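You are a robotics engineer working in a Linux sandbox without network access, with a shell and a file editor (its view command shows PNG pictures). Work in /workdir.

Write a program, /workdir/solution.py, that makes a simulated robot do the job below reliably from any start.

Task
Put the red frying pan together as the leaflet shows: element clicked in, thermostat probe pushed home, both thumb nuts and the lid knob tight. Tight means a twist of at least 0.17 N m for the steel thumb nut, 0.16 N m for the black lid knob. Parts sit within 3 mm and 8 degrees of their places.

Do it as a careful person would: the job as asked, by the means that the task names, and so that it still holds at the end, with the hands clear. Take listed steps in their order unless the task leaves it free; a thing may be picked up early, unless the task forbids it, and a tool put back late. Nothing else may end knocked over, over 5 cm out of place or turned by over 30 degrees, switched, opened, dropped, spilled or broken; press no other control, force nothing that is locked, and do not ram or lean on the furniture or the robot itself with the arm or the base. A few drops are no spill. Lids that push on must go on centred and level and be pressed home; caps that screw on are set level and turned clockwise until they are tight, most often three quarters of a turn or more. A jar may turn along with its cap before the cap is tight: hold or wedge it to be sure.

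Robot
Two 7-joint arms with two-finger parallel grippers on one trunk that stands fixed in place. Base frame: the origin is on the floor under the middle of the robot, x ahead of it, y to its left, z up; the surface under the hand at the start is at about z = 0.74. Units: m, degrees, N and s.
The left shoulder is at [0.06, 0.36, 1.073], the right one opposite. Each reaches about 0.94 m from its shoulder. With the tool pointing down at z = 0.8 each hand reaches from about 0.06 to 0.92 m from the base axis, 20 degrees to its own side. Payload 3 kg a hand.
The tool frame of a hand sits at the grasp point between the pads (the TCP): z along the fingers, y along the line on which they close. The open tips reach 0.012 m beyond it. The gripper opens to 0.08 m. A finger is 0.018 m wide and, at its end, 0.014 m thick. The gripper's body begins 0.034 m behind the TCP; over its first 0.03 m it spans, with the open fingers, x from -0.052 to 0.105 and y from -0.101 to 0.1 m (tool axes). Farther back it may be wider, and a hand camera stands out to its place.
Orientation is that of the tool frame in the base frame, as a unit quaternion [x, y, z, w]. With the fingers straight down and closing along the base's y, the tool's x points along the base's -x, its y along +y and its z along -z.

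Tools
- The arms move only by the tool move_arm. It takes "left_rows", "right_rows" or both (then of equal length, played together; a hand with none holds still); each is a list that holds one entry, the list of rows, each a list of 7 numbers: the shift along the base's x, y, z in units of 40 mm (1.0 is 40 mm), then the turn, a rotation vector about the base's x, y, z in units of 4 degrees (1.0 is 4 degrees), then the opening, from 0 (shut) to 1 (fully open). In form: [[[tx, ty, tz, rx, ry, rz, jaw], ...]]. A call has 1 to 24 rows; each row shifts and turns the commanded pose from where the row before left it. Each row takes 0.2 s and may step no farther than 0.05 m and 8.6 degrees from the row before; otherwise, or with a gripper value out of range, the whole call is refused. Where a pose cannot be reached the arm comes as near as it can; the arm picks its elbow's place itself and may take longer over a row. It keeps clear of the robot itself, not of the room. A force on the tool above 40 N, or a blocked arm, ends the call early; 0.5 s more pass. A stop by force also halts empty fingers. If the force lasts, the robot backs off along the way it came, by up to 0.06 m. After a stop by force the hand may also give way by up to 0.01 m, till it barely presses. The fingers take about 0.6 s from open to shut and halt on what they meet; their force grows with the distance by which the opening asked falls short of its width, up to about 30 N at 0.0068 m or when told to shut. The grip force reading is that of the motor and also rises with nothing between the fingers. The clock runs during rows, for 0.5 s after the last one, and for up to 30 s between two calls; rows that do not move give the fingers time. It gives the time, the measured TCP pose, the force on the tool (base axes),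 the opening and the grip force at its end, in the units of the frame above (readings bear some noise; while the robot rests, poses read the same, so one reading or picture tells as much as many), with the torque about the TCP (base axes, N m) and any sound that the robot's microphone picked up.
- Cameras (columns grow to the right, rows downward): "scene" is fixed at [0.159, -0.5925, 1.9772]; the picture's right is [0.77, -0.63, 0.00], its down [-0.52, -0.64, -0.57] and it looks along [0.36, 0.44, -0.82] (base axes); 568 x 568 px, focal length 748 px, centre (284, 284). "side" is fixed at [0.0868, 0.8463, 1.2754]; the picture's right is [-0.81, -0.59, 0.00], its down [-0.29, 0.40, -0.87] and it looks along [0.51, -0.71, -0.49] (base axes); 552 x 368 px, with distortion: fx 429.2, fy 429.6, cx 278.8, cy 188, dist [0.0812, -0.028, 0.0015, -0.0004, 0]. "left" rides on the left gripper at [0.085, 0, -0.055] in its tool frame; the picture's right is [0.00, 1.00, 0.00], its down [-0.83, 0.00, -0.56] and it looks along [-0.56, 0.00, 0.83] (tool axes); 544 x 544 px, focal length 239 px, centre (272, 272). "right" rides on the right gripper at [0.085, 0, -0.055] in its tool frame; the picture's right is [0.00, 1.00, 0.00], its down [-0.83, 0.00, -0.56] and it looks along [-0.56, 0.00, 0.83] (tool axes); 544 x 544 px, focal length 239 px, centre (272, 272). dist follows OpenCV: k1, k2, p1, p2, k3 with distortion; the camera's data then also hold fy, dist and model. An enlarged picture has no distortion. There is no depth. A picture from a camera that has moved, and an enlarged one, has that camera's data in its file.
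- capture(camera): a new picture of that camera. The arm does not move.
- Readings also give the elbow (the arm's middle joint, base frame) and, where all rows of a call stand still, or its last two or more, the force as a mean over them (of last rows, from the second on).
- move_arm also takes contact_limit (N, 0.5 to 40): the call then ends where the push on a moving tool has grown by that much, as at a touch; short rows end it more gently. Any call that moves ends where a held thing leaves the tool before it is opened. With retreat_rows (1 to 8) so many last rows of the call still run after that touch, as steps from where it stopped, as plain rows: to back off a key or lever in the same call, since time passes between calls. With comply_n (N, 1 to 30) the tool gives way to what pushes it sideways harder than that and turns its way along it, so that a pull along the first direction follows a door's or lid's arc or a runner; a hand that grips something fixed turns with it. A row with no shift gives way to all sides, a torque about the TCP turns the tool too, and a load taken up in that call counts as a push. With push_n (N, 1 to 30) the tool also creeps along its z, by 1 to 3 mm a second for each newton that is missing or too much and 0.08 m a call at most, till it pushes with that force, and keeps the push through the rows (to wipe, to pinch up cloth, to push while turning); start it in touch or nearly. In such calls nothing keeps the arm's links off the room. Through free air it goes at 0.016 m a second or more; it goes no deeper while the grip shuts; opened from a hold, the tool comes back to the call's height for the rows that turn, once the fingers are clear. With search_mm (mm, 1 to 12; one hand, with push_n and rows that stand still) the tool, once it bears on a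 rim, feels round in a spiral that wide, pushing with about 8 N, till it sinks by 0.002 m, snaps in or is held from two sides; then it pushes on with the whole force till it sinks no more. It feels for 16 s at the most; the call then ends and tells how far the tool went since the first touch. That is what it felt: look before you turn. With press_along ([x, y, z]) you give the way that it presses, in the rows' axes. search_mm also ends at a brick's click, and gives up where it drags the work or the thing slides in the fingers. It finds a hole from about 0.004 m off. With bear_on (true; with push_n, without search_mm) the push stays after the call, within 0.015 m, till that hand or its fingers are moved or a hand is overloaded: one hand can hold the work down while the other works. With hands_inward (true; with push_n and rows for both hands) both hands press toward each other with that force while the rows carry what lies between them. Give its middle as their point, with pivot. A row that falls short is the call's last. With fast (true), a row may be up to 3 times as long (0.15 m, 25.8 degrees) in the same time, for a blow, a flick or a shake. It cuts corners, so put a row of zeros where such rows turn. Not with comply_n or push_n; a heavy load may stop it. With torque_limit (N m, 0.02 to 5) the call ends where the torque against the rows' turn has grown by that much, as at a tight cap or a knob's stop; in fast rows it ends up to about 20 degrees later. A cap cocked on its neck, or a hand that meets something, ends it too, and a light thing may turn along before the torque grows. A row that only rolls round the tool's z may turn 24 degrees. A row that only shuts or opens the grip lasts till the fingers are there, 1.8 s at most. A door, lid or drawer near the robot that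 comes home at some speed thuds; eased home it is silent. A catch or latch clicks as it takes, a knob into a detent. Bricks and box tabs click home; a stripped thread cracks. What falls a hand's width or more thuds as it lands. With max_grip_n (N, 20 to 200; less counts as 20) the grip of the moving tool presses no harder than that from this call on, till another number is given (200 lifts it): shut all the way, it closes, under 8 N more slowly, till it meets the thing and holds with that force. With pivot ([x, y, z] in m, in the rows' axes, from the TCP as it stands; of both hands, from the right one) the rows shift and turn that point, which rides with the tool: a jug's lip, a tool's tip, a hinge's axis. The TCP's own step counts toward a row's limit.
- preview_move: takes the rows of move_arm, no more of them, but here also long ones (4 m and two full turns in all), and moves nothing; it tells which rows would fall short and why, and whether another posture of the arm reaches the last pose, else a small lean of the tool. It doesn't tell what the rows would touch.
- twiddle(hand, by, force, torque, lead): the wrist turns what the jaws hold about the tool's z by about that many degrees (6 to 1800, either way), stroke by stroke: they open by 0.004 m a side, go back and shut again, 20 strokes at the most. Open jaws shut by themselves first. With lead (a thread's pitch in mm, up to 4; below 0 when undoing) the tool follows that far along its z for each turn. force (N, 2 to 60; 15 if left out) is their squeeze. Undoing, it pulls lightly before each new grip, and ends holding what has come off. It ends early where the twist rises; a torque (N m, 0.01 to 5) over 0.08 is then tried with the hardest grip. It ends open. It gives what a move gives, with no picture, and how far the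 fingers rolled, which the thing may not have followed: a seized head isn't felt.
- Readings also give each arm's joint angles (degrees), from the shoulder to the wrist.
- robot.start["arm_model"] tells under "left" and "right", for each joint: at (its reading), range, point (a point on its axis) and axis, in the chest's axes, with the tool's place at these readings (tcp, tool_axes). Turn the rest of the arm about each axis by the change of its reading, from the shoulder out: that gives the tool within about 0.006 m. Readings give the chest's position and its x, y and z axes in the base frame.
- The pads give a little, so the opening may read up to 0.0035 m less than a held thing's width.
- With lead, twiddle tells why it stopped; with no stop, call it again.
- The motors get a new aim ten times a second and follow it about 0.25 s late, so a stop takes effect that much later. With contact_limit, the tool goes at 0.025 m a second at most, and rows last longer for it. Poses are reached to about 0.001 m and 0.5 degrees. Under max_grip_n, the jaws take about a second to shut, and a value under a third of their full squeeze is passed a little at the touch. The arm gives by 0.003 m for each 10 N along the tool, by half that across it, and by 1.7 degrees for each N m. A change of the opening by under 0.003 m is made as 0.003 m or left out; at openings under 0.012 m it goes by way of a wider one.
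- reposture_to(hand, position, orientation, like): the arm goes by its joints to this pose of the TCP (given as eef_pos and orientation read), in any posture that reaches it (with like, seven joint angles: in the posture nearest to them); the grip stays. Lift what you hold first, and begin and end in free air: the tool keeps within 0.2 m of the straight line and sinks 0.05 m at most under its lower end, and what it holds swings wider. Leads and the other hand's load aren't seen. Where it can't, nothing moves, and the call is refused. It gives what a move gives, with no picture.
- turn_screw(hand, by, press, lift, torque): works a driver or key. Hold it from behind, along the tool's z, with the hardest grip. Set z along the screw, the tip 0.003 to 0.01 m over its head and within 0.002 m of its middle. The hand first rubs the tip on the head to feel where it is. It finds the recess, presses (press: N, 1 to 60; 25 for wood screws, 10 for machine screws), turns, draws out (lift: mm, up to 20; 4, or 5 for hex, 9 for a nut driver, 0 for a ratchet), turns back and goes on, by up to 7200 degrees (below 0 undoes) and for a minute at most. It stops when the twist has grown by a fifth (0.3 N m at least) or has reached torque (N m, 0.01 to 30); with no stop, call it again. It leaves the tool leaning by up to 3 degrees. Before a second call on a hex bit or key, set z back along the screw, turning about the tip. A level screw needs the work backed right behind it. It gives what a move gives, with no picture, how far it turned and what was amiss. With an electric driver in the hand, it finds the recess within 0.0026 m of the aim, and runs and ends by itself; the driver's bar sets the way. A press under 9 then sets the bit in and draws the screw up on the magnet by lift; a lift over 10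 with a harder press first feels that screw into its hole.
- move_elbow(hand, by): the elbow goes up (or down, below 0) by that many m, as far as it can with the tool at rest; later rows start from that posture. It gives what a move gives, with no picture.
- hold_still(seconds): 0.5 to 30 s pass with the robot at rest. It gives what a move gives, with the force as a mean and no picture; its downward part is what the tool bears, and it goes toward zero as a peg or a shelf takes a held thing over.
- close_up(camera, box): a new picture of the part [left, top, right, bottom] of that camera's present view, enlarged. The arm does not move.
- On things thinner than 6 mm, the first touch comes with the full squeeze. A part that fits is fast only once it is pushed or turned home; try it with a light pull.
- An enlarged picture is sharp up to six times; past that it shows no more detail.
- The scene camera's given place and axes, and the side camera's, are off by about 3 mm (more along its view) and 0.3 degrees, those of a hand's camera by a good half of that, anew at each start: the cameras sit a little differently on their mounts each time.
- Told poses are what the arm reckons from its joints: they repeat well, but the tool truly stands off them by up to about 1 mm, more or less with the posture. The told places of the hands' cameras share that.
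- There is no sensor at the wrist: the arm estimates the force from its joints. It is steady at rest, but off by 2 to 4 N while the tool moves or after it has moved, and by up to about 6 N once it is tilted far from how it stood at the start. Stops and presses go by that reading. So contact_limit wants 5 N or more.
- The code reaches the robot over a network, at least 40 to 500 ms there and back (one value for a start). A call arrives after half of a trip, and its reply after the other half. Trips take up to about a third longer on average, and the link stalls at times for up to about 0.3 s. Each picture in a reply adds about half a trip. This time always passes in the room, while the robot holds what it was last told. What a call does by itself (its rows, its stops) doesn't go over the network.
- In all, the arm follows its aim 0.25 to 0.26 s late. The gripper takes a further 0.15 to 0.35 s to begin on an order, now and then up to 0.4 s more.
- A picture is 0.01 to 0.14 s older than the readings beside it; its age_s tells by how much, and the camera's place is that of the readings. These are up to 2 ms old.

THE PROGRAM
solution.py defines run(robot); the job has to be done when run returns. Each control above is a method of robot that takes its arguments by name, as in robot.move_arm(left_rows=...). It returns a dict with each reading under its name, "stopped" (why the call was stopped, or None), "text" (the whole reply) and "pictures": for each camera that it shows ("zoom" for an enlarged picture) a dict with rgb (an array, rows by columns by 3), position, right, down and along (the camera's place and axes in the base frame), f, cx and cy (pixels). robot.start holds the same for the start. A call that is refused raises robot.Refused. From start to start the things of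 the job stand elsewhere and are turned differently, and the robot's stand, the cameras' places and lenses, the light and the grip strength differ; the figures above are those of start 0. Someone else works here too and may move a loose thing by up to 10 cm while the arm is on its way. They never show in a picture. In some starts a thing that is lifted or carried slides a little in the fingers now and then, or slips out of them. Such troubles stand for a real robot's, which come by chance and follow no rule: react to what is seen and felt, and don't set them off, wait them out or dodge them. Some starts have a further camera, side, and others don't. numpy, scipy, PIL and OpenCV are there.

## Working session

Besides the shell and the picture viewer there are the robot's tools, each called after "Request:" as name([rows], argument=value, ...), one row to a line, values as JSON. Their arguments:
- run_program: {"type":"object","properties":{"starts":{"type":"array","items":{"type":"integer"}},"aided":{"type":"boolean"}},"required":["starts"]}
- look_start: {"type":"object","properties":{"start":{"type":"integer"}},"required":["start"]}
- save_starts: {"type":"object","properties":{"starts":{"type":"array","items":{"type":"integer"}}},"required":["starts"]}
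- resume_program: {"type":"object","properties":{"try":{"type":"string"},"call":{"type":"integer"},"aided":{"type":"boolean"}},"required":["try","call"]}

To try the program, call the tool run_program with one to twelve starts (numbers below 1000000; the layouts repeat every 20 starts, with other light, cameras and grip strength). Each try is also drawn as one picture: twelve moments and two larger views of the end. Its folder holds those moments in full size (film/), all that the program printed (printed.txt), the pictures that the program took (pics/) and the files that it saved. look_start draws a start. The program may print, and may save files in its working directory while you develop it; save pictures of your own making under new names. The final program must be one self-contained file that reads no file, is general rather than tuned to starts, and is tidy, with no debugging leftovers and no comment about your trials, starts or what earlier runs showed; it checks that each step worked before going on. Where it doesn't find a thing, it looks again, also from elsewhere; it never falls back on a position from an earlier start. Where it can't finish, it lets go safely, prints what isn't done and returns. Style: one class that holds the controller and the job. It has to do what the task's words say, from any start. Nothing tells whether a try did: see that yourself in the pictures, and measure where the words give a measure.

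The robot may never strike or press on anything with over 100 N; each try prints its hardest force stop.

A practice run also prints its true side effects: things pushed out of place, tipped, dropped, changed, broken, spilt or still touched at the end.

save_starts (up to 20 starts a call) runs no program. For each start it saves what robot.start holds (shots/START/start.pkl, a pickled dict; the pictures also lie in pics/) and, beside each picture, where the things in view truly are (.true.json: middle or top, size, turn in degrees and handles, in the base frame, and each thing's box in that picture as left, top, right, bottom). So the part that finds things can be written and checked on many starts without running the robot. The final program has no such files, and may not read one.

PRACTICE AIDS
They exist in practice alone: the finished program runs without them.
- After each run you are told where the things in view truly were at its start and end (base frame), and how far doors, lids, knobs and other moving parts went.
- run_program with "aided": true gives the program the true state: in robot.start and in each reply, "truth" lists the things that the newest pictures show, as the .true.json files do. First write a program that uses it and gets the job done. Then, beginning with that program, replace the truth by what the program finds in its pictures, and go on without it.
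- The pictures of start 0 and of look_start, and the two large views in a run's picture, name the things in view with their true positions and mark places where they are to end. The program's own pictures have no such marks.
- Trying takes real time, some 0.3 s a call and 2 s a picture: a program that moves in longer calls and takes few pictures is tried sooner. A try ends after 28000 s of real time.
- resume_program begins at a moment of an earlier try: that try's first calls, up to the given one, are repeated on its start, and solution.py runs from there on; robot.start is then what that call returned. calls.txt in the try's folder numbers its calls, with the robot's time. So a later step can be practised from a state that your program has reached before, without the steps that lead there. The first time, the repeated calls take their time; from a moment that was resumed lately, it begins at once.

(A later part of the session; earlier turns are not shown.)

```bash
cd /workdir; wc -l src/*; cat b.sh; cat l.sh; cat src/a_head.py src/b_arm.py
```

```text
  476 src/a_head.py
  128 src/b_arm.py
  269 src/c_vision.py
  251 src/d_plan.py
  436 src/e_job.py
    4 src/f_run.py
 1564 total
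#!/bin/sh
cd /workdir; python3 dev/build.py src/a_head.py src/b_arm.py src/c_vision.py src/d_plan.py src/e_job.py "$@" src/f_run.py; python3 -c "import ast;ast.parse(open('/workdir/solution.py').read())"
#!/bin/sh
# usage: l.sh run_glob from to : compact log
awk -v a=${2:-0} -v b=${3:-99999} '$1>=a && $1<=b' /workdir/runs/$1/log.txt | sed -E 's/^ +//; s/ +/ /g; s/\[ /[/g; s/ \]/]/g; s/truetilt /tt/; s/, /,/g; s/move_arm //; s/press_along/pa/; s/\x27//g' | cut -c1-${W:-230}
"""Puts the red frying pan together with two arms. Lengths are in mm, angles in degrees.

Each part is found in the hand cameras by its outline, measured again once it is in the
fingers, set in place by touch and checked before the next step of the leaflet begins.
"""
from functools import lru_cache
from itertools import product
from types import SimpleNamespace

import cv2
import numpy as np
from scipy.spatial import ConvexHull
from scipy.spatial.transform import Rotation

HANDS = ("left", "right")
SIDE = {"left": 1.0, "right": -1.0}
TABLE = 740.0
TRAY_FLOOR = 4.0
FINGERTIP = 12.0
FULL_OPENING = 80.0
SHOULDER = {hand: np.array([60.0, 360.0 * SIDE[hand], 1073.0]) for hand in HANDS}


class Setback(Exception):
    """Something went amiss that a new look and another try may mend."""


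# ---------------------------------------------------------------- geometry

def frame(x=0.0, y=0.0, z=0.0, yaw=0.0):
    """A level 4x4 pose."""
    pose = turned([0.0, 0.0, yaw])
    pose[:3, 3] = x, y, z
    return pose


def turned(rotation_vector):
    pose = np.eye(4)
    pose[:3, :3] = Rotation.from_rotvec(rotation_vector, degrees=True).as_matrix()
    return pose


def inverse(pose):
    return np.linalg.inv(pose)


def apply(pose, points):
    return np.asarray(points, float) @ pose[:3, :3].T + pose[:3, 3]


def shifted(pose, shift):
    """The pose moved along the base axes."""
    return frame(*shift) @ pose


def raised(pose, rise):
    return shifted(pose, (0.0, 0.0, rise))


def rotation_between(start, end):
    return Rotation.from_matrix(end[:3, :3] @ start[:3, :3].T).as_rotvec(degrees=True)


def yaw_of(pose):
    """The turn about the vertical, read from the y axis so that a tool and a part agree."""
    return float(np.degrees(np.arctan2(-pose[0, 1], pose[1, 1])))


def tilt_of(pose):
    return float(np.degrees(np.arccos(min(1.0, abs(pose[2, 2])))))


def levelled(pose):
    return frame(*pose[:3, 3], yaw_of(pose))


def wrap(angle, period=360.0):
    return (angle + period / 2) % period - period / 2


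def unit(vectors):
    return vectors / (np.linalg.norm(vectors, axis=-1, keepdims=True) + 1e-12)


def norm(vector):
    return float(np.linalg.norm(vector))


def cheapest(options, extra):
    """Of (cost, option) pairs, the one that costs least with extra(option) added; extra is asked sparingly."""
    best = np.inf, None
    for cost, option in sorted(options, key=lambda entry: entry[0]):
        if cost >= best[0]:
            break
        cost += extra(option)
        if cost < best[0]:
            best = cost, option
    return best


DOWN = turned([0.0, 180.0, 0.0])
CAMERA_MOUNT = frame(85.0, 0.0, -55.0) @ turned([0.0, -34.22, 0.0]) @ frame(yaw=90.0)
CAMERA_F, CAMERA_SIZE = 239.4, 544
PARKING = {hand: frame(300.0, 520.0 * SIDE[hand], 1120.0) @ DOWN for hand in HANDS}
SURVEY_PLACES = {"left": ((485.0, 350.0), (725.0, 350.0), (690.0, 90.0)),
                 "right": ((485.0, -200.0), (725.0, -200.0), (515.0, 60.0))}
SURVEY_SHIFTS = ((0.0, 0.0), (-70.0, 70.0), (-20.0, -80.0))


# ---------------------------------------------------------------- shapes of the parts
# An edge is a table of samples: place, direction, the change of colour across it from its left
# to its right (for a closed outline: from inside to outside), and the radius if it is a rod's flank.

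LIGHTER = np.ones(3) / np.sqrt(3.0)
DARKER = -LIGHTER
REDDER = np.array([1.0, -1.4, 0.4]) / np.sqrt(3.12)
ANY = np.zeros(3)


def line(start, end, change=ANY, spacing=1.5):
    start, end = np.array(start, float), np.array(end, float)
    count = max(3, int(norm(end - start) / spacing))
    places = start + ((np.arange(count) + 0.5) / count)[:, None] * (end - start)
    return np.hstack([places, np.tile(np.r_[unit(end - start), change, 0.0], (count, 1))])


def ring(radius, z, change=ANY, centre=(0.0, 0.0)):
    angles = np.linspace(0.0, 2 * np.pi, int(np.clip(4 * radius, 24, 200)), endpoint=False)
    cos, sin, zero = np.cos(angles), np.sin(angles), np.zeros(len(angles))
    return np.c_[centre[0] + radius * cos, centre[1] + radius * sin, zero + z,
                 -sin, cos, zero, np.tile(change, (len(angles), 1)), zero]


def rectangle(x0, x1, y0, y1, z, change=ANY, corner=0.7, spacing=1.5):
    return np.vstack([line((x0 + corner, y0, z), (x1 - corner, y0, z), change, spacing),
                      line((x1, y0 + corner, z), (x1, y1 - corner, z), change, spacing),
                      line((x1 - corner, y1, z), (x0 + corner, y1, z), change, spacing),
                      line((x0, y1 - corner, z), (x0, y0 + corner, z), change, spacing)])


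def rod(axis, radius):
    """Both flanks of a round rod along the given edge."""
    flank = np.c_[axis[:, :9], np.full(len(axis), radius)]
    return np.vstack([flank, flank * [1, 1, 1, -1, -1, -1, 1, 1, 1, 1]])


def moved(edges, pose):
    return np.c_[apply(pose, edges[:, :3]), edges[:, 3:6] @ pose[:3, :3].T, edges[:, 6:]]


def both_ends(edges):
    return np.vstack([edges, moved(edges, frame(yaw=180.0))])


def block(x0, x1, y0, y1, z0, z1, fillet=0.0):
    """The corners of a box, with rounded edges if asked."""
    corners = np.array([[x, y, z] for x in (x0 + fillet, x1 - fillet) for y in (y0 + fillet, y1 - fillet)
                        for z in (z0 + fillet, z1 - fillet)])
    if not fillet:
        return corners
    ball = unit(np.mgrid[-2:3, -2:3, -2:3].reshape(3, -1).T.astype(float))
    points = (corners[:, None] + fillet * ball).reshape(-1, 3)
    return points[ConvexHull(points).vertices]


def lathe(profile, centre=(0.0, 0.0)):
    """The corners of a turned body, from (radius, height) pairs."""
    angles = np.linspace(0.0, 2 * np.pi, 48, endpoint=False)
    return np.array([[centre[0] + radius * np.cos(angle), centre[1] + radius * np.sin(angle), z]
                     for radius, z in profile for angle in angles])


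def disc(inner, outer, z, centre=(0.0, 0.0)):
    points = patch(-outer, outer, -outer, outer, z)
    radii = np.hypot(points[:, 0], points[:, 1])
    return points[(radii >= inner) & (radii <= outer)] + [*centre, 0.0]


def patch(x0, x1, y0, y1, z):
    x, y = np.meshgrid(np.linspace(x0, x1, int((x1 - x0) / 1.5) + 2), np.linspace(y0, y1, int((y1 - y0) / 1.5) + 2))
    return np.c_[x.ravel(), y.ravel(), np.full(x.size, float(z))]


def mirrored(points):
    return np.vstack([points, points * [-1.0, 1.0, 1.0]])


def shape(edges, solids=(), screens=(), sketch=(), period=0.0, middle=(0.0, 0.0, 0.0), radius=20.0, grid=2.0,
          least=0.6, outline=LIGHTER, well=None, yaws=None):
    """What a thing looks like.

    edges are fixed on it; solids are convex bodies whose silhouettes count as edges, with the
    change of colour given by outline; screens only hide edges; well is a ring at the bottom of
    a round hollow, with the radius and height of the brim that hides part of it. sketch lists
    (channel, weight, samples) for the coarse search, which tries the given yaws or a whole
    period, the turn after which the thing looks the same (0: round). least is the share of the
    edges that a picture has to bear out.
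    """
    faces = [np.unique(ConvexHull(body).equations.round(4), axis=0) for body in (*solids, *screens)]
    if yaws is None:
        yaws = np.linspace(0.0, period, max(1, int(np.radians(period) * radius / (3.0 * grid))), endpoint=False)
    return SimpleNamespace(edges=np.vstack([np.zeros((0, 10)), *edges]), solids=solids, faces=faces, sketch=sketch,
                           period=period, middle=np.array(middle, float), radius=radius, grid=grid, least=least,
                           outline=outline, well=well, yaws=yaws)


def path(corners, z, change=ANY):
    return np.vstack([line((*start, z), (*end, z), change) for start, end in zip(corners, corners[1:])])


STUD_X = 112.0
LEAFLET_SLOPE = 0.364
SOCKET_EDGES = np.vstack([rectangle(-13.1, 13.1, -13.1, 13.1, 43), rectangle(-8.4, 8.4, -5.4, 5.4, 43, LIGHTER)])
STAND_WALL = lathe([(92, 24), (92, 65)])
TONGUE = block(-24, 24, -169, -86, 19, 25.7, 2.0)
PORT_BLOCK = block(-20, 20, -116.6, -86, 25.7, 55)
PAN_RIM = [ring(82.9, 45, LIGHTER), ring(86.0, 45, -REDDER)]
PAN_FLOOR = ring(78.6, 4.2, DARKER), 82.9, 45
PAN_BODY = lathe([(81.5, 0.3), (86, 45)])
LUG_EDGES = path([(92, -13.7), (124.9, -13.7), (124.9, 13.7), (92, 13.7)], 25.7)
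STUD_FLANKS = rod(line((STUD_X, 0, 30), (STUD_X, 0, 53)), 2.9)
HANDLE_LOOP = path([(19, -21), (32.7, -21), (38.4, -19.5), (42.5, -15.3), (44, -9.7),
                    (44, 9.7), (42.5, 15.3), (38.4, 19.5), (32.7, 21), (19, 21)], 7, LIGHTER)
HANDLE_BLOCK = block(-16, 16, -20, 20, 6, 24)
LID_HUB = lathe([(13.9, 23.7), (13.9, 39.4), (13.2, 40.1)])
KNOB_HEAD = lathe([(19, 14.2), (20, 15.2), (20, 24.1), (19.5, 25.8), (18.3, 27.0), (16.6, 27.5)])
PROBE_BODY = block(-21.8, 21.8, -25.9, 25.9, 0.5, 26, 4.7)
PROBE_DIAL = lathe([(17, 27), (17, 34.6)])

SHAPES = {
    "tray": shape([rectangle(-135, 135, -175, 175, 12, ANY, 18.0, 8.0)],
                  sketch=[("pale", 0.5, rectangle(-129, 129, -169, 169, 10, spacing=3.0)),
                          ("pale", -0.5, rectangle(-143, 143, -183, 183, 10, spacing=3.0))],
                  period=180.0, radius=225.0, grid=4.0, least=0.7),
    "leaflet": shape([line((-210, 0, 0.5), (210, 0, 0.5), ANY, 6.0),
                      *[line((x, 0, 0), (x, 150 * LEAFLET_SLOPE, 150), ANY, 4.0) for x in (-210, 210)]],
                     sketch=[("pale", -0.3, patch(-200, 200, -20, -10, 0)), ("pale", 0.3, patch(-200, 200, 5, 9, 20)),
                             ("pale", 0.2, mirrored(patch(190, 204, 13, 17, 40))),
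                             ("pale", -0.2, mirrored(patch(218, 232, 0, 4, 5)))],
                     period=360.0, radius=235.0, grid=5.0, least=0.3, yaws=np.arange(-135.0, -44.0, 3.0)),
    "stand": shape([], [STAND_WALL, TONGUE, PORT_BLOCK], (),
                   [("dark", 0.25, disc(76, 90, 62)), ("dark", -0.25, disc(108, 116, 45)),
                    ("dark", 0.25, patch(-20, 20, -165, -125, 26)),
                    ("dark", -0.25, mirrored(patch(30, 40, -165, -125, 26))),
                    ("dark", -0.15, rectangle(-11, 11, -10, 10, 43))],
                   360.0, (0, -35, 45), 135.0, 3.0, well=(SOCKET_EDGES, 85.6, 65)),
    "socket": shape([SOCKET_EDGES], period=180.0, middle=(0, 0, 43), radius=22.0, least=0.7),
    "port": shape([rectangle(-20, 20, -116.6, -92, 55)], [TONGUE], [PORT_BLOCK, STAND_WALL],
                  period=360.0, middle=(0, -130, 30), radius=55.0, least=0.55),
    "dish": shape([ring(66.0, 17), ring(62.9, 17), ring(19.5, 3)], well=(ring(57.2, 3), 62.9, 17),
                  sketch=[("edge", 0.4, ring(64, 17)), ("edge", 0.3, ring(57, 3)), ("edge", 0.3, ring(19.5, 3))],
                  middle=(0, 0, 10), radius=70.0),
    "element": shape([rectangle(-12.9, 12.9, -9.85, 9.85, 22), rod(ring(43.9, 16, LIGHTER), 3.6),
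                      both_ends(rod(line((15, 0, 16), (39, 0, 16), LIGHTER), 3.05))],
                     screens=[block(-13, 13, -10, 10, 11, 22)],
                     sketch=[("dark", 0.3, disc(42, 46, 16)), ("dark", -0.15, disc(52, 56, 16)),
                             ("dark", -0.15, disc(31, 36, 16)), ("dark", 0.2, mirrored(patch(17, 40, -1, 1, 16))),
                             ("dark", -0.2, patch(-10, 10, -8, 8, 22))],
                     period=180.0, middle=(0, 0, 16), radius=50.0, least=0.7),
    "pan": shape([*PAN_RIM, both_ends(LUG_EDGES), both_ends(STUD_FLANKS)], [PAN_BODY], outline=-REDDER, well=PAN_FLOOR,
                 sketch=[("red", 0.4, disc(83, 86, 45)), ("dark", 0.15, disc(70, 80, 45)),
                         ("red", -0.15, disc(70, 80, 45)), ("edge", 0.3, both_ends(LUG_EDGES))],
                 period=180.0, middle=(0, 0, 40), radius=130.0, grid=3.0),
    "rim": shape(PAN_RIM, middle=(0, 0, 45), radius=90.0),
    "lug": shape([LUG_EDGES, STUD_FLANKS, ring(2.6, 55.6, centre=(STUD_X, 0))], screens=[PAN_BODY], period=360.0,
                 middle=(STUD_X, 0, 38), radius=26.0),
    "stud": shape([rod(line((0, 0, -10), (0, 0, -2), spacing=0.5), 2.9), ring(2.6, -0.4)], middle=(0, 0, -4)),
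    "handle": shape([ring(3.8, 24, LIGHTER), rectangle(-16, 16, -20, 20, 24), rod(HANDLE_LOOP, 5.95)],
                    screens=[HANDLE_BLOCK],
                    sketch=[("dark", 0.25, patch(-13, 13, -17, 17, 24)), ("dark", 0.25, HANDLE_LOOP),
                            ("dark", -0.25, patch(25, 34, -10, 10, 7)),
                            ("dark", -0.25, rectangle(-25, 57, -34, 34, 10, corner=8.0))],
                    period=360.0, middle=(17, 0, 15), radius=42.0),
    "nut": shape([ring(11.6, 14), ring(3.3, 14, LIGHTER)],
                 sketch=[("light", 0.3, disc(6, 9.5, 14)), ("light", -0.3, disc(0, 2, 14)), ("edge", 0.7, ring(12, 14)),
                         ("warm", -0.15, disc(5, 10, 14)), ("warm", 0.15, disc(16, 20, 14))],
                 middle=(0, 0, 10), radius=16.0, grid=1.0, least=0.7),
    "lid": shape([ring(86.2, 10.5), ring(77.0, 10.5)], [LID_HUB], (),
                 [("edge", 0.25, ring(86, 10.5)), ("edge", 0.25, ring(77, 10.5)),
                  ("dark", 0.25, disc(5, 12, 38)), ("dark", -0.25, disc(26, 40, 30))],
                 middle=(0, 0, 20), radius=90.0),
    "knob": shape([], [KNOB_HEAD, lathe([(11.9, 0), (11.9, 14)])], (),
                  [("dark", 0.5, disc(0, 18, 22)), ("dark", -0.5, disc(25, 29, 22))],
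                  middle=(0, 0, 18), radius=25.0, least=0.7),
    "probe": shape([ring(17, 34.6), rod(line((0, 29, 14), (0, 47, 14), spacing=0.9), 4.0)], [PROBE_BODY, PROBE_DIAL], (),
                   [("cold", 0.5, patch(-18, 18, -22, 22, 24)), ("cold", -0.5, rectangle(-29, 29, -33, 33, 15, corner=2.0)),
                    ("edge", 0.3, rectangle(-21.8, 21.8, -25.9, 25.9, 18, corner=4.0)),
                    ("edge", 0.2, np.vstack([line((x, 30, 14), (x, 46, 14)) for x in (-4.0, 4.0)]))],
                   360.0, (0, 8, 20), 45.0, least=0.55, outline=ANY),
}

# How far a shape may be off, along and about x, y and z.
LEVEL = (30.0, 30.0, 1.5, 0.1, 0.1, 30.0)
SETTLING = (30.0, 30.0, 4.0, 3.0, 3.0, 30.0)
GRIPPED = (3.5, 0.5, 5.0, 1.0, 8.0, 1.5)
PINCHED = (3.5, 1.0, 5.0, 6.0, 8.0, 1.5)

# Seams of the finger pad on the tool's +y side at full opening; they locate the camera on its mount.
PAD_EDGES = np.vstack([line((8.6, 49.5, -5.0), (8.6, 49.5, 7.5), LIGHTER, 0.6),
                       line((-7.0, 48.3, -6.0), (7.0, 48.3, -6.0), LIGHTER, 0.6),
< truncated 41 characters >.4), (8.6, 41.0, 9.4), LIGHTER, 0.6)])


# ---------------------------------------------------------------- the room that things and hands take up

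def prism(x0, x1, y0, y1, top, corner=0.0, wall=np.inf):
    """An upright body with all the room below it: a rounded rectangle, hollow if it has a wall."""
    return [(x0 + x1) / 2, (y0 + y1) / 2, (x1 - x0) / 2, (y1 - y0) / 2, top, corner, wall]


def drum(radius, top, wall=np.inf, x=0.0):
    return prism(x - radius, x + radius, -radius, radius, top, radius, wall)


BULK = {kind: np.array(prisms) for kind, prisms in {
    "tray": [prism(-135, 135, -175, 175, 12, 18, 6)],
    "leaflet": [prism(-220, 220, LEAFLET_SLOPE * z - 8, 193, z + 15) for z in range(0, 265, 15)],
    "stand": [drum(93, 65, 7.4), drum(86, 57, 12), drum(75, 30), prism(-13, 13, -13, 13, 43),
              prism(-24, 24, -169, -86, 26), prism(-20, 20, -118, -92, 55),
              prism(86, 97, -25, 25, 85), prism(-97, -86, -25, 25, 85)],
    "dish": [drum(66, 17, 6), drum(62, 3)],
    "element": [drum(47.5, 20, 7.5), prism(-44, 44, -3, 3, 19), prism(-13, 13, -10, 10, 22)],
    "pan": [drum(86, 45, 5), drum(82, 4), prism(84, 125, -14, 14, 26), prism(-125, -84, -14, 14, 26),
            drum(3, 56, x=STUD_X), drum(3, 56, x=-STUD_X)],
    "handle": [prism(-16, 16, -20, 20, 24), prism(10, 50, -27, 27, 13, 10)],
    "nut": [drum(12.5, 14)],
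    "lid": [drum(86, 12), drum(70, 18), drum(45, 24), drum(14, 40), drum(3, 52)],
    "knob": [drum(20, 28)],
    "probe": [prism(-22, 22, -26, 26, 26, 4), drum(17, 35), prism(-4, 4, 20, 49, 18)],
}.items()}
HEIGHT = {kind: bulk[:, 4].max() for kind, bulk in BULK.items()}
SPAN = {kind: np.hypot(*(np.abs(bulk[:, :2]) + bulk[:, 2:4]).T).max() for kind, bulk in BULK.items()}


def new_thing(kind, pose):
    """missed is set while the thing isn't where it was last seen."""
    return SimpleNamespace(kind=kind, pose=pose, missed=False)


def distance(kind, points):
    """From each point, given in the thing's own frame, to its bulk; below zero inside."""
    x, y, half_x, half_y, top, corner, wall = BULK[kind].T
    dx, dy = np.abs(points[..., 0:1] - x) - half_x + corner, np.abs(points[..., 1:2] - y) - half_y + corner
    aside = np.hypot(np.maximum(dx, 0.0), np.maximum(dy, 0.0)) + np.minimum(np.maximum(dx, dy), 0.0) - corner
    aside, above = np.maximum(aside, -aside - wall), points[..., 2:3] - top
    outside = np.hypot(np.maximum(aside, 0.0), np.maximum(above, 0.0))
    return (outside + np.minimum(np.maximum(aside, above), 0.0)).min(axis=-1)


def clearance(points, things, allowance=0.0):
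    """The least distance from the points, less their allowance, to the things; 60 at the most."""
    low, high, least = points.min(axis=0) - 60.0, points.max(axis=0) + 60.0, 60.0
    for thing in things:
        place, span = thing.pose[:3, 3], SPAN[thing.kind]
        if (place[:2] + span > low[:2]).all() and (place[:2] - span < high[:2]).all() \
                and place[2] + HEIGHT[thing.kind] > low[2]:
            least = min(least, (distance(thing.kind, apply(inverse(thing.pose), points)) - allowance).min())
    return least


def hides(thing, eye, points):
    """Which of the points the thing hides from the eye."""
    eye, points = apply(inverse(thing.pose), eye), apply(inverse(thing.pose), points)
    hidden = np.zeros(points.shape[:-1], bool)
    for z in np.linspace(0.0, HEIGHT[thing.kind], 8):
        share = (eye[2] - z) / np.maximum(eye[2] - points[..., 2:], 1e-6)
        hidden |= (share[..., 0] < 0.98) & (distance(thing.kind, eye + share * (points - eye)) < 1.5)
    return hidden


def covers(thing, eye, point):
    """Whether the thing stands at the point or in front of it; a tray doesn't count."""
    below = apply(inverse(thing.pose), point) * [1.0, 1.0, 0.0]
    return thing.kind != "tray" and (distance(thing.kind, below) < 5.0 or hides(thing, eye, point))


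def slab(x0, x1, y0, y1, z, spacing):
    xs, ys = (np.linspace(low, high, int((high - low) / spacing) + 2) for low, high in ((x0, x1), (y0, y1)))
    return np.array([[x, y, z] for x in xs for y in ys])


@lru_cache(maxsize=None)
def footprint(kind, margin=0.0):
    """Points that cover the underside of a thing and a margin around it."""
    span = SPAN[kind] + margin
    points = slab(-span, span, -span, span, 0.0, max(3.0, span / 18.0))
    return points[distance(kind, points) <= margin + 1.0]


@lru_cache(maxsize=None)
def hand_points(opening):
    """The hand's underside and corners in the tool frame, with the distance that each point should keep."""
    fingers = np.vstack([slab(-9, 9, opening / 2, opening / 2 + 14 + max(0.0, -0.5 * z), z, 5.0)
                         for z in (FINGERTIP, 0.0, -12.0, -24.0)])
    body = np.vstack([slab(-31, 31, -101, 101, -34, 10.0), slab(-52, -38, -50, 50, -40, 10.0),
                      slab(38, 110, -16, 16, -46, 9.0), slab(-52, 31, -101, 101, -95, 40.0),
                      slab(75, 110, -16, 16, -88, 40.0), slab(-55, 55, -105, 105, -150, 40.0)])
    return (np.vstack([fingers, fingers * [1.0, -1.0, 1.0], body]),
            np.r_[np.full(2 * len(fingers), 0.5), np.full(len(body), 4.0)])


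# ---------------------------------------------------------------- how the parts are held and where they go

def new_grip(pose, width, opening, cost=0.0):
    """pose is the tool's in the part's frame, width what the jaws read on the part, opening what they open to."""
    return SimpleNamespace(pose=pose, width=width, opening=opening, cost=cost)


def top_grips(width, opening, tips, yaws=(0.0,), y=0.0, cost=0.0):
    """Grips from above, upright or leaning, with the fingertips at the height tips."""
    grips = []
    for yaw, lean in product(yaws, (0.0, -14.0, 14.0, -26.0, 26.0)):
        z = tips + FINGERTIP * np.cos(np.radians(lean)) + 9.0 * abs(np.sin(np.radians(lean)))
        pose = frame(0.0, y, z, yaw) @ turned([0.0, lean, 0.0]) @ DOWN
        grips.append(new_grip(pose, width, opening, cost + abs(lean) / 10.0))
    return grips


def part(count, grips, lead_in, stations=(np.eye(4),), pegged=False, play=6.0):
    """count says how many there are.

    stations are the poses, from its seat, at which the hand holds it; it is let down to the first
    of them and may touch from lead_in above that on. A pegged part has to find a pin or a hole.
    A part that lies level at the height of its seat is in it if it is seen within play of it.
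    """
    return SimpleNamespace(count=count, grips=grips, lead_in=lead_in, stations=stations, pegged=pegged, play=play)


PARTS = {
    "pan": part(1, [new_grip(frame(yaw=-40 * way) @ frame(0, -83.2, 32) @ turned([6, 0, 0]) @ frame(yaw=90 - 90 * way) @ DOWN,
                         3.2, 14) for way in (1, -1)], 8, play=2.6),
    "lid": part(1, top_grips(27.5, 42, 26.0), 6),
    "dish": part(1, [new_grip(frame(0, 65.6, 20.5) @ turned([-19, 0, 0]) @ frame(yaw=yaw) @ DOWN, 3.2, 14) for yaw in (0, 180)],
                 30, [frame(z=14.0) @ turned([12, 0, 0])]),
    "element": part(1, top_grips(19.5, 36, 11.5), 10, pegged=True),
    "handle": part(2, top_grips(39.7, 54, 11.0, (0, 180)) + top_grips(31.7, 44, 14.5, (90, -90), cost=1.5), 30,
                   pegged=True),
    "knob": part(1, top_grips(38.0, 54, 13.0), 8, [frame(z=3.2)], pegged=True),
    "probe": part(1, top_grips(43.7, 58, 9.5, (90, -90), -5.0), 2, [frame(y=-29.0), frame()], play=2.6),
    "nut": part(2, top_grips(23.7, 36, 3.0) + top_grips(23.7, 36, 9.3, cost=1.2), 6, [frame(z=6.0)], pegged=True),
}
SCREWS = ("nut", "knob")
PUSH_FITS = ("element", "probe")
PITCH = 1.0
LEEWAY = 2.6


def step(name, kind, base, seat, *marks):
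    """A step of the leaflet: the part goes to seat, given in the frame of the earlier part named base.

    The hand takes aim by the marks: (shape, name of the part that bears it, its pose on that part).
    """
    return SimpleNamespace(name=name, kind=kind, base=base, seat=seat, marks=marks)


ENDS = {"first": frame(), "second": frame(yaw=180.0)}
STEPS = [
    step("dish", "dish", "stand", frame(z=30.0), ("socket", "stand", frame())),
    step("element", "element", "stand", frame(z=33.8), ("socket", "stand", frame())),
    step("pan", "pan", "stand", frame(z=58.0), ("element", "element", frame())),
    *[step(f"{end} handle", "handle", "pan", turn @ frame(STUD_X, 0.0, 20.5), ("lug", "pan", turn))
      for end, turn in ENDS.items()],
    *[step(f"{end} nut", "nut", "pan", turn @ frame(STUD_X, 0.0, 44.2), ("handle", f"{end} handle", frame()),
           ("stud", "pan", turn @ frame(STUD_X, 0.0, 56.0))) for end, turn in ENDS.items()],
    step("lid", "lid", "pan", frame(z=39.4), ("rim", "pan", frame())),
    step("knob", "knob", "lid", frame(z=39.6), ("lid", "lid", frame())),
    step("probe", "probe", "stand", frame(0.0, -143.7, 26.6), ("port", "stand", frame())),
]


def assembled(stand_pose):
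    """The stand and the parts in their seats, by the name of their step."""
    whole = {"stand": new_thing("stand", stand_pose)}
    for each in STEPS:
        whole[each.name] = new_thing(each.kind, whole[each.base].pose @ each.seat)
    return whole


class PanAssembler:
    """The controller and the job."""

    def __init__(self, robot):
        self.robot = robot
        self.reading = robot.start
        self.sounds = []
        self.jaw = {hand: self.opening(hand) for hand in HANDS}
        self.mount = {hand: CAMERA_MOUNT for hand in HANDS}
        self.chance = np.random.default_rng(0)
        self.hand = None  # the hand at work; the other one is parked
        self.things = []  # all that has been seen
        self.fitted = {}  # the stand and the parts that sit on it, by the name of their step
        self.load = None  # the thing in the fingers
        self.grip = None  # the grip by which it was taken
        self.held = None  # its pose in the tool frame
        self.balked = []  # poses of the tool that it failed to reach
        self.unsettled = False  # the hand still stands where a setback left it

    # ------------------------------------------------------------ moving the arms

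    def tool(self, hand):
        pose = np.eye(4)
        pose[:3, :3] = Rotation.from_quat(self.reading[f"{hand}_orientation"]).as_matrix()
        pose[:3, 3] = 1000.0 * np.asarray(self.reading[f"{hand}_eef_pos"])
        return pose

    def opening(self, hand):
        return 1000.0 * self.reading[f"{hand}_grip_width"]

    def command(self, name, **arguments):
        try:
            self.reading = getattr(self.robot, name)(**arguments)
        except self.robot.Refused as refusal:
            raise Setback(f"{name} was refused: {refusal}") from refusal
        if self.reading.get("heard"):
            self.sounds.append(self.reading["heard"])
        return self.reading

    @staticmethod
    def bearing(hand, pose):
        x, y, _ = pose[:3, 3] - SHOULDER[hand]
        return float(np.degrees(np.arctan2(y, x)))

    def wrist_turn(self, hand, pose):
        """How far the last joint stands from the middle of its range."""
        return wrap(yaw_of(pose) - self.bearing(hand, pose) + 45.0 * SIDE[hand])

    def strain(self, hand, pose):
        """Grows as a pose of the tool nears the arm's limits; infinite beyond them."""
        axis = pose[:3, 2]
        head = pose[:3, 3] - 207.0 * axis - SHOULDER[hand]
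        stretch = norm(head - 88.0 * unit(head - (head @ axis) * axis))
        spare, turn = min(708.0 - stretch, stretch - 195.0), abs(self.wrist_turn(hand, pose))
        if spare < 0.0 or turn > 146.0:
            return np.inf
        return max(0.0, 1.0 - spare / 40.0) + 0.7 * (turn / 130.0) ** 4

    def between(self, hand, start, end, stride, turn=8.0):
        """Poses along the straight line, with the wrist turning the way that its range allows."""
        spin = (self.wrist_turn(hand, end) + self.bearing(hand, end)
                - self.wrist_turn(hand, start) - self.bearing(hand, start))
        lean = rotation_between(frame(yaw=spin) @ start, end)
        shift = end[:3, 3] - start[:3, 3]
        count = max(1, int(np.ceil(max(norm(shift) / stride, (abs(spin) + norm(lean)) / turn))))
        poses = []
        for share in np.arange(1, count + 1) / count:
            pose = frame(yaw=(share - 1.0) * spin) @ turned(share * lean) @ frame(yaw=spin) @ start
            pose[:3, 3] = start[:3, 3] + share * shift
            poses.append(pose)
        return poses

    def row(self, hand, start, end):
        return [*((end - start)[:3, 3] / 40.0).tolist(), *(rotation_between(start, end) / 4.0).tolist(),
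                float(np.clip(self.jaw[hand] / FULL_OPENING, 0.0, 1.0))]

    def still(self, hand, count):
        return [self.row(hand, DOWN, DOWN)] * count

    def play(self, hand, rows, **options):
        """Runs the rows, in as many calls as they need. True if nothing stopped them."""
        for first in range(0, len(rows), 24):
            if self.command("move_arm", **{f"{hand}_rows": [rows[first:first + 24]]}, **options)["stopped"]:
                return False
        return True

    def move(self, hand, *waypoints, stride=35.0, rest=1, **options):
        poses = [self.tool(hand)]
        for waypoint in waypoints:
            poses += self.between(hand, poses[-1], waypoint, stride)
        rows = [self.row(hand, start, end) for start, end in zip(poses, poses[1:])]
        return self.play(hand, rows + self.still(hand, rest), **options)

    def go(self, hand, *waypoints, stride=35.0, tolerance=3.0):
        """Moves through free air and makes sure of the last pose."""
        goal = waypoints[-1]
        for _ in range(3):
            if not self.move(hand, *waypoints, stride=stride, rest=2):
                raise Setback(f"the {hand} hand was stopped on its way")
            off, turn = norm((self.tool(hand) - goal)[:3, 3]), norm(rotation_between(self.tool(hand), goal))
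            if (off < tolerance and turn < 0.5 + tolerance) or off > 15.0:
                break
            waypoints = [goal]
        if off > 3.0 or turn > 3.5:
            raise Setback(f"the {hand} hand fell short")

    def press(self, hand, newtons, along=(0.0, 0.0, -1.0), rows=8, **options):
        return self.play(hand, self.still(hand, rows), push_n=newtons, press_along=list(along), **options)

    def set_jaw(self, hand, opening):
        self.jaw[hand] = opening
        self.play(hand, self.still(hand, 3))

    def close_on(self, hand, width):
        """Shuts the jaws in stages, so that they meet the thing gently. True if they hold that width."""
        rows = []
        for opening in (*np.arange(self.jaw[hand] - 8.0, width + 2.0, -8.0), width + 2.0, width - 1.5):
            if opening > 12.0:
                self.jaw[hand] = opening
                rows += self.still(hand, 1)
        self.jaw[hand] = 0.0
        return self.play(hand, rows + self.still(hand, 3)) and self.holds(hand, width)

    def holds(self, hand, width):
        return max(0.5 * width, width - 3.0) < self.opening(hand) < width + 3.0
```

```bash
cd /workdir; cat src/c_vision.py
```

```text
    # ------------------------------------------------------------ pictures

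    def make_view(self, hand, picture):
        """A picture with its camera's calibrated pose and the pose of the tool that took it."""
        told = np.eye(4)
        axes = np.array([picture["right"], picture["down"], picture["along"]], float).T
        told[:3, :3] = Rotation.from_matrix(axes).as_matrix()
        told[:3, 3] = 1000.0 * np.asarray(picture["position"])
        tool = told @ inverse(CAMERA_MOUNT)
        rgb = np.asarray(picture["rgb"], np.float32)
        blur = 0.6 if picture["f"] < 1.5 * CAMERA_F else 1.0
        return SimpleNamespace(hand=hand, rgb=rgb, tone=cv2.GaussianBlur(np.sqrt(rgb + 4.0), (0, 0), blur),
                               tool=tool, camera=tool @ self.mount[hand], opening=self.opening(hand), screens=[],
                               f=picture["f"], centre=np.array([picture["cx"], picture["cy"]]) - 0.5, size=len(rgb))

    def capture(self, hand):
        return self.make_view(hand, self.robot.capture(camera=hand)["pictures"][hand])

    def close_up(self, hand, point, radius):
        """A picture of a ball around the point, enlarged if that gains anything."""
        local = apply(inverse(self.tool(hand) @ self.mount[hand]), point)
        local[2] = max(local[2], 20.0)
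        middle = CAMERA_SIZE / 2 + CAMERA_F * local[:2] / local[2]
        size = int(np.clip(2.1 * radius * CAMERA_F * norm(local) / local[2] ** 2, 92, CAMERA_SIZE))
        if size > 0.85 * CAMERA_SIZE:
            return self.capture(hand)
        left, top = (int(np.clip(value - size / 2, 0, CAMERA_SIZE - size)) for value in middle)
        reply = self.robot.close_up(camera=hand, box=[left, top, left + size, top + size])
        return self.make_view(hand, reply["pictures"]["zoom"])

    @staticmethod
    def project(view, points):
        local = apply(inverse(view.camera), points)
        return view.centre + view.f * local[..., :2] / np.maximum(local[..., 2:], 1.0)

    def visible(self, view, points):
        """Which points lie in the picture and are not behind the hand itself or one of the view's screens."""
        pixels = self.project(view, points)
        seen = ((pixels > 3) & (pixels < view.size - 4)).all(axis=-1)
        eye = self.mount[view.hand][:3, 3]
        rays = apply(inverse(view.tool), points) - eye
        seen &= rays[..., 2] > -0.29 * rays[..., 0]
        for x in (10.0, 0.0, -10.0):
            share = (x - eye[0]) / np.minimum(rays[..., 0], -1e-6)
            across = np.abs(eye[1] + share * rays[..., 1]) - view.opening / 2
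            depth = eye[2] + share * rays[..., 2]
            seen &= ~((share < 1.0) & (depth < 10.5) & (across > -2.0) & (across < 15.0 + np.maximum(0.0, -0.6 * depth)))
        for thing in view.screens:
            seen &= ~hides(thing, view.camera[:3, 3], points)
        return seen

    @staticmethod
    def sample(image, pixels):
        pixels = pixels.astype(np.float32)
        return cv2.remap(image, pixels[..., 0], pixels[..., 1], cv2.INTER_LINEAR, borderMode=cv2.BORDER_REPLICATE)

    # ------------------------------------------------------------ fitting a shape to a picture

    def edges_in_view(self, view, form, pose):
        """The shape's edges and silhouettes in the base frame as far as the view shows them, and how many it could."""
        groups, outlines = [form.edges], []
        for corners in form.solids:
            hull = ConvexHull(self.project(view, apply(pose, corners)))
            loop = corners[np.r_[hull.vertices[::-1], hull.vertices[-1]]]
            run = np.r_[0.0, np.cumsum(np.linalg.norm(np.diff(loop, axis=0), axis=1))]
            stops = np.arange(0.5, run[-1], max(1.5, run[-1] / 120))
            places = np.stack([np.interp(stops, run, loop[:, axis]) for axis in range(3)], axis=1)
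            directions = unit(np.diff(loop, axis=0))[np.searchsorted(run, stops) - 1]
            groups.append(np.c_[places, directions, np.tile([*form.outline, 0.0], (len(stops), 1))])
            outlines.append(hull.equations)
        for index, sides in enumerate(outlines, 1):
            for other in set(range(1, len(groups))) - {index}:
                pixels = self.project(view, apply(pose, groups[other][:, :3]))
                groups[other] = groups[other][(pixels @ sides[:, :2].T + sides[:, 2]).max(axis=1) > 2.0]
        edges, eye = np.vstack(groups), (inverse(pose) @ view.camera)[:3, 3]
        edges[:, :3] += edges[:, 9:] * unit(np.cross(edges[:, 3:6], eye - edges[:, :3]))
        for faces in form.faces:
            outside = faces[:, :3] @ eye + faces[:, 3] + 0.7
            closing = (eye - edges[:, :3]) @ faces[:, :3].T
            shares = outside / np.where(np.abs(closing) < 1e-9, 1e-9, closing)
            enters = np.where(closing > -1e-9, shares, -np.inf).max(axis=1)
            leaves = np.where(closing > -1e-9, np.inf, shares).min(axis=1)
            edges = edges[enters > np.minimum(leaves, 1.0)]
        if form.well:
            floor, radius, brim = form.well
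            at_brim = floor[:, :2] + (eye - floor[:, :3])[:, :2] * (brim - floor[:, 2:3]) / (eye[2] - floor[:, 2:3])
            edges = np.vstack([edges, floor[np.hypot(*at_brim.T) < radius - 1.0]])
        edges = moved(edges, pose)
        return edges[self.visible(view, edges[:, :3])], len(edges)

    def match_edges(self, view, edges, reach):
        """Searches across each edge. Gives its normal, the way to the step found, its strength and the pixel size."""
        rays = view.camera[:3, 3] - edges[:, :3]
        normals = unit(np.cross(edges[:, 3:6], rays))
        pixel = float(np.median(np.linalg.norm(rays, axis=1))) / view.f
        reach = max(reach, 1.5 * pixel)
        half = int(reach / (0.5 * pixel)) + 3
        offsets = 0.5 * pixel * np.arange(-half, half + 1)
        across = edges[:, None, :3] + offsets[:, None] * normals[:, None]
        profile = sum(self.sample(view.tone, self.project(view, across + slide * pixel * edges[:, None, 3:6]))
                      for slide in (-1.5, 0.0, 1.5)) / 3
        steps = profile[:, 4:] - profile[:, :-4]
        offsets = offsets[2:-2]
        strength = np.where(edges[:, 6:9].any(axis=1)[:, None], np.einsum("ijk,ik->ij", steps, edges[:, 6:9]),
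                            np.linalg.norm(steps, axis=2))
        before, at, after = strength[:, :-2], strength[:, 1:-1], strength[:, 2:]
        peaks = np.where((at >= before) & (at > after), np.maximum(at, 0.0), 0.0)
        best = (peaks * np.exp(-0.7 * (offsets[1:-1] / reach) ** 2)).argmax(axis=1)
        pick = np.arange(len(edges)), best
        bend = np.minimum(before[pick] - 2 * at[pick] + after[pick], -1e-6)
        ways = offsets[best + 1] + 0.5 * pixel * np.clip(0.5 * (before[pick] - after[pick]) / bend, -0.5, 0.5)
        return normals, ways, peaks[pick], pixel

    def fit(self, views, form, expected, reach, spread, anchor=None, start=None):
        """Moves the shape, from start or else from where it is expected, until its edges lie on those of the pictures.

        spread says how far it may be off along and about the axes of anchor, a level frame at its middle
        if none is given. Gives the pose and the share of the edges that the least favourable picture bears out.
        """
        pose, middle = expected if start is None else start, apply(expected, form.middle)
        anchor = frame(*middle) if anchor is None else anchor
        axes = anchor[:3, :3].T
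        doubt = np.block([[axes, np.cross(anchor[:3, 3] - middle, axes)], [np.zeros((3, 3)), axes]])
        doubt = np.vstack([doubt / np.r_[spread[:3], np.radians(spread[3:])][:, None],
                           np.r_[0.0, 0.0, 0.0, expected[:3, 2]] * (0.0 if form.period else 1000.0)])
        prior = doubt.T @ doubt
        support = 0.0
        for scale in (1.0, 1.0, 0.6, 0.35, 0.2, 0.12):
            window, pivot = max(scale * reach, 0.5), apply(pose, form.middle)
            tables, due = [], []
            for view in views:
                edges, total = self.edges_in_view(view, form, pose)
                if len(edges) > 0.2 * total:
                    normals, ways, strength, pixel = self.match_edges(view, edges, window)
                    tables.append(np.c_[normals, np.cross(edges[:, :3] - pivot, normals), ways, strength,
                                        np.full(len(edges), pixel), np.full(len(edges), len(due))])
                    due.append(max(len(edges), 0.35 * total))
            if not tables:
                return expected, 0.0
            table = np.vstack(tables)
            rows, (ways, strength, pixel, source) = table[:, :6], table[:, 6:].T
            trust = np.clip(strength / 1.2, 0.0, 1.0) * 40.0 / len(rows) / np.maximum(0.5 * pixel, 0.15 * window) ** 2
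            drift = np.r_[pivot - middle, np.radians(rotation_between(expected, pose))]
            change = np.zeros(6)
            for width in (0.8, 0.5, 0.3, 0.3):
                weights = trust / (1.0 + ((ways - rows @ change) / np.maximum(width * window, 0.6 * pixel)) ** 2) ** 2
                change = np.linalg.solve(rows.T @ (weights[:, None] * rows) + prior,
                                         rows.T @ (weights * ways) - prior @ drift)
            pose = frame(*(pivot + change[:3])) @ turned(np.degrees(change[3:])) @ frame(*-pivot) @ pose
            agree = (np.abs(ways - rows @ change) < np.maximum(0.8 * pixel, 0.4)) & (strength > 0.45)
            support = (np.bincount(source.astype(int), agree) / due).min()
        return pose, support

    def measure(self, views, name, expected, spread=LEVEL, anchor=None, least=None, trials=12):
        """The pose of a shape that lies near the expected one, from fits that start at several poses about it."""
        form, best, most = SHAPES[name], expected, 0.0
        least = least or form.least
        anchor = frame(*apply(expected, form.middle)) if anchor is None else anchor
        for trial in range(trials):
            draw = self.chance.normal(0.0, np.minimum(spread, (3.5, 3.5, 6.0, 10.0, 10.0, 2.0))) * (trial > 0)
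            pose = anchor @ frame(*draw[:3]) @ turned(draw[3:]) @ inverse(anchor) @ expected
            for reach in (5.0, 1.5):
                pose, support = self.fit(views, form, expected, reach, spread, anchor, pose)
            if support > most:
                best, most = pose, support
            if most > max(0.88 - 0.02 * trial, least + 0.1):
                break
        if most < least:
            raise Setback(f"the pictures don't show the {name} where it was expected")
        return best

    def calibrate(self, hand):
        """Finds where the camera really sits on its mount from the seams of the open finger pads."""
        pads = [PAD_EDGES * [1, -1, 1, -1, 1, -1, 1, 1, 1, 1], PAD_EDGES]
        self.mount[hand] = CAMERA_MOUNT
        views = [self.close_up(hand, apply(self.tool(hand), pad[:, :3].mean(axis=0)), 17.0) for pad in pads]
        found = []
        for view, pad in zip(views, pads):
            view.camera = CAMERA_MOUNT
            pixels = self.project(view, pad[:, :3])
            normals = unit(np.cross(pad[:, 3:6], CAMERA_MOUNT[:3, 3] - pad[:, :3]))
            across = 2.0 * unit(self.project(view, pad[:, :3] + 0.1 * normals) - pixels)
            slides = np.mgrid[-90:91:2, -90:91:2].reshape(2, -1).T
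            grey, places = view.tone.mean(axis=2), pixels + slides[:, None]
            steps = self.sample(grey, places + across) - self.sample(grey, places - across)
            slide = slides[np.clip(steps, -1.0, 1.0).sum(axis=1).argmax()]
            depth = apply(inverse(CAMERA_MOUNT), pad[:, :3])[:, 2:]
            rough = pad.copy()
            rough[:, :3] += (slide * depth / view.f) @ CAMERA_MOUNT[:3, :2].T
            normals, ways, strength, _ = self.match_edges(view, rough, 0.5)
            seen = rough[:, :3] + ways[:, None] * normals
            normals = unit(np.cross(pad[:, 3:6], CAMERA_MOUNT[:3, 3] - seen))
            found.append(np.c_[normals, np.cross(pad[:, :3], normals), ((seen - pad[:, :3]) * normals).sum(axis=1),
                               np.clip(strength, 0.0, 1.0)])
        found = np.vstack(found)
        rows, ways, trust = found[:, :6], found[:, 6], found[:, 7] * 20.0 / len(found) / 0.08 ** 2
        prior = np.diag(np.r_[3.0, 3.0, 3.0, np.radians([0.12, 0.12, 0.12])] ** -2.0)
        change = np.zeros(6)
        for width in (20.0, 1.0, 0.3, 0.15, 0.1):
            weights = trust / (1.0 + ((ways - rows @ change) / width) ** 2)
            change = np.linalg.solve(rows.T @ (weights[:, None] * rows) + prior, rows.T @ (weights * ways))
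        if np.median(np.abs(ways - rows @ change)) > 0.15:
            return False
        self.mount[hand] = inverse(frame(*change[:3]) @ turned(np.degrees(change[3:]))) @ CAMERA_MOUNT
        return True

    # ------------------------------------------------------------ searching a picture

    @staticmethod
    def channels(view):
        """Pictures of how dark, red, pale, warm, cold and light each pixel is, against the view's usual light."""
        rgb = cv2.GaussianBlur(view.rgb, (0, 0), 0.6) + 8.0
        red, green, blue = np.moveaxis(rgb, 2, 0)
        usual = np.percentile(red[:int(0.6 * len(red))], 60)
        warmth = np.log(red / blue)
        wood = np.percentile(warmth[:int(0.6 * len(red))], 85)
        dark = np.clip((0.68 - red / usual) / 0.12, -1.0, 1.0)
        return {"dark": dark,
                "red": np.clip((red - 2 * green + blue) / (red + green + blue) / 0.1 - 1.0, -1.0, 1.0),
                "pale": np.clip((0.62 * wood - warmth) / 0.12, -1.0, 1.0) * (red > 0.6 * usual),
                "warm": np.clip(warmth / 0.25, -1.0, 3.0),
                "cold": np.maximum(dark, np.clip((0.15 * wood - warmth) / 0.12, -1.0, 1.0)),
                "light": np.log(green / usual) / 0.4,
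                "edge": view.tone}

    def plan_view(self, view, image, channel, xs, ys, z):
        """The channel as it lies on a level plane; edges come as the cosine and sine of twice their direction."""
        points = np.stack([*np.meshgrid(xs, ys), np.full((len(ys), len(xs)), z)], axis=-1)
        seen = self.visible(view, points)
        flat = self.sample(image, self.project(view, points))
        if channel != "edge":
            return [(flat * seen).astype(np.float32)]
        scale = 0.25 * 2.0 / (xs[1] - xs[0])
        along_x, along_y = (cv2.Sobel(flat, -1, dx, 1 - dx, scale=scale) for dx in (1, 0))
        xx, yy, xy = ((a * b).sum(axis=2) for a, b in ((along_x, along_x), (along_y, along_y), (along_x, along_y)))
        size = (xx + yy + 0.6) / np.maximum(seen, 1e-6)
        return [cv2.GaussianBlur((part / size).astype(np.float32), (0, 0), 0.6) for part in (yy - xx, -2 * xy)]

    def candidates(self, view, form, floor, area, count):
        """The best places for the shape within area = (x0, x1, y0, y1), standing at the height floor."""
        grid, margin = form.grid, form.radius + norm(form.middle[:2]) + 10.0
        half = int(margin / grid) + 1
        xs, ys = (np.arange(low - half * grid, high + half * grid, grid) for low, high in (area[:2], area[2:]))
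        channels = self.channels(view)
        layers = [(self.plan_view(view, channels[channel], channel, xs, ys, floor + samples[0, 2]), weight, samples)
                  for channel, weight, samples in form.sketch]
        best, best_yaw = np.full((len(ys), len(xs)), -9.0, np.float32), np.zeros((len(ys), len(xs)))
        for yaw in form.yaws:
            score = 0.0
            for maps, weight, samples in layers:
                cells = np.round(apply(frame(yaw=yaw), samples[:, :3])[:, :2] / grid).astype(int) + half
                factors = [1.0]
                if len(maps) == 2:
                    doubled = 2 * (np.arctan2(samples[:, 4], samples[:, 3]) + np.radians(yaw))
                    factors = [np.cos(doubled), np.sin(doubled)]
                for flat, factor in zip(maps, factors):
                    kernel = np.zeros((2 * half + 1, 2 * half + 1), np.float32)
                    np.add.at(kernel, (cells[:, 1], cells[:, 0]), factor * weight / len(samples))
                    score = score + cv2.filter2D(flat, -1, kernel, borderType=cv2.BORDER_CONSTANT)
            best_yaw[score > best] = yaw
            best = np.maximum(best, score)
        best, found = best[half:-half, half:-half].copy(), []
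        for _ in range(count):
            row, column = np.unravel_index(best.argmax(), best.shape)
            found.append((float(best[row, column]),
                          frame(xs[column + half], ys[row + half], floor, best_yaw[row + half, column + half])))
            cv2.circle(best, (int(column), int(row)), int(0.9 * form.radius / grid), -9.0, -1)
        return found
```

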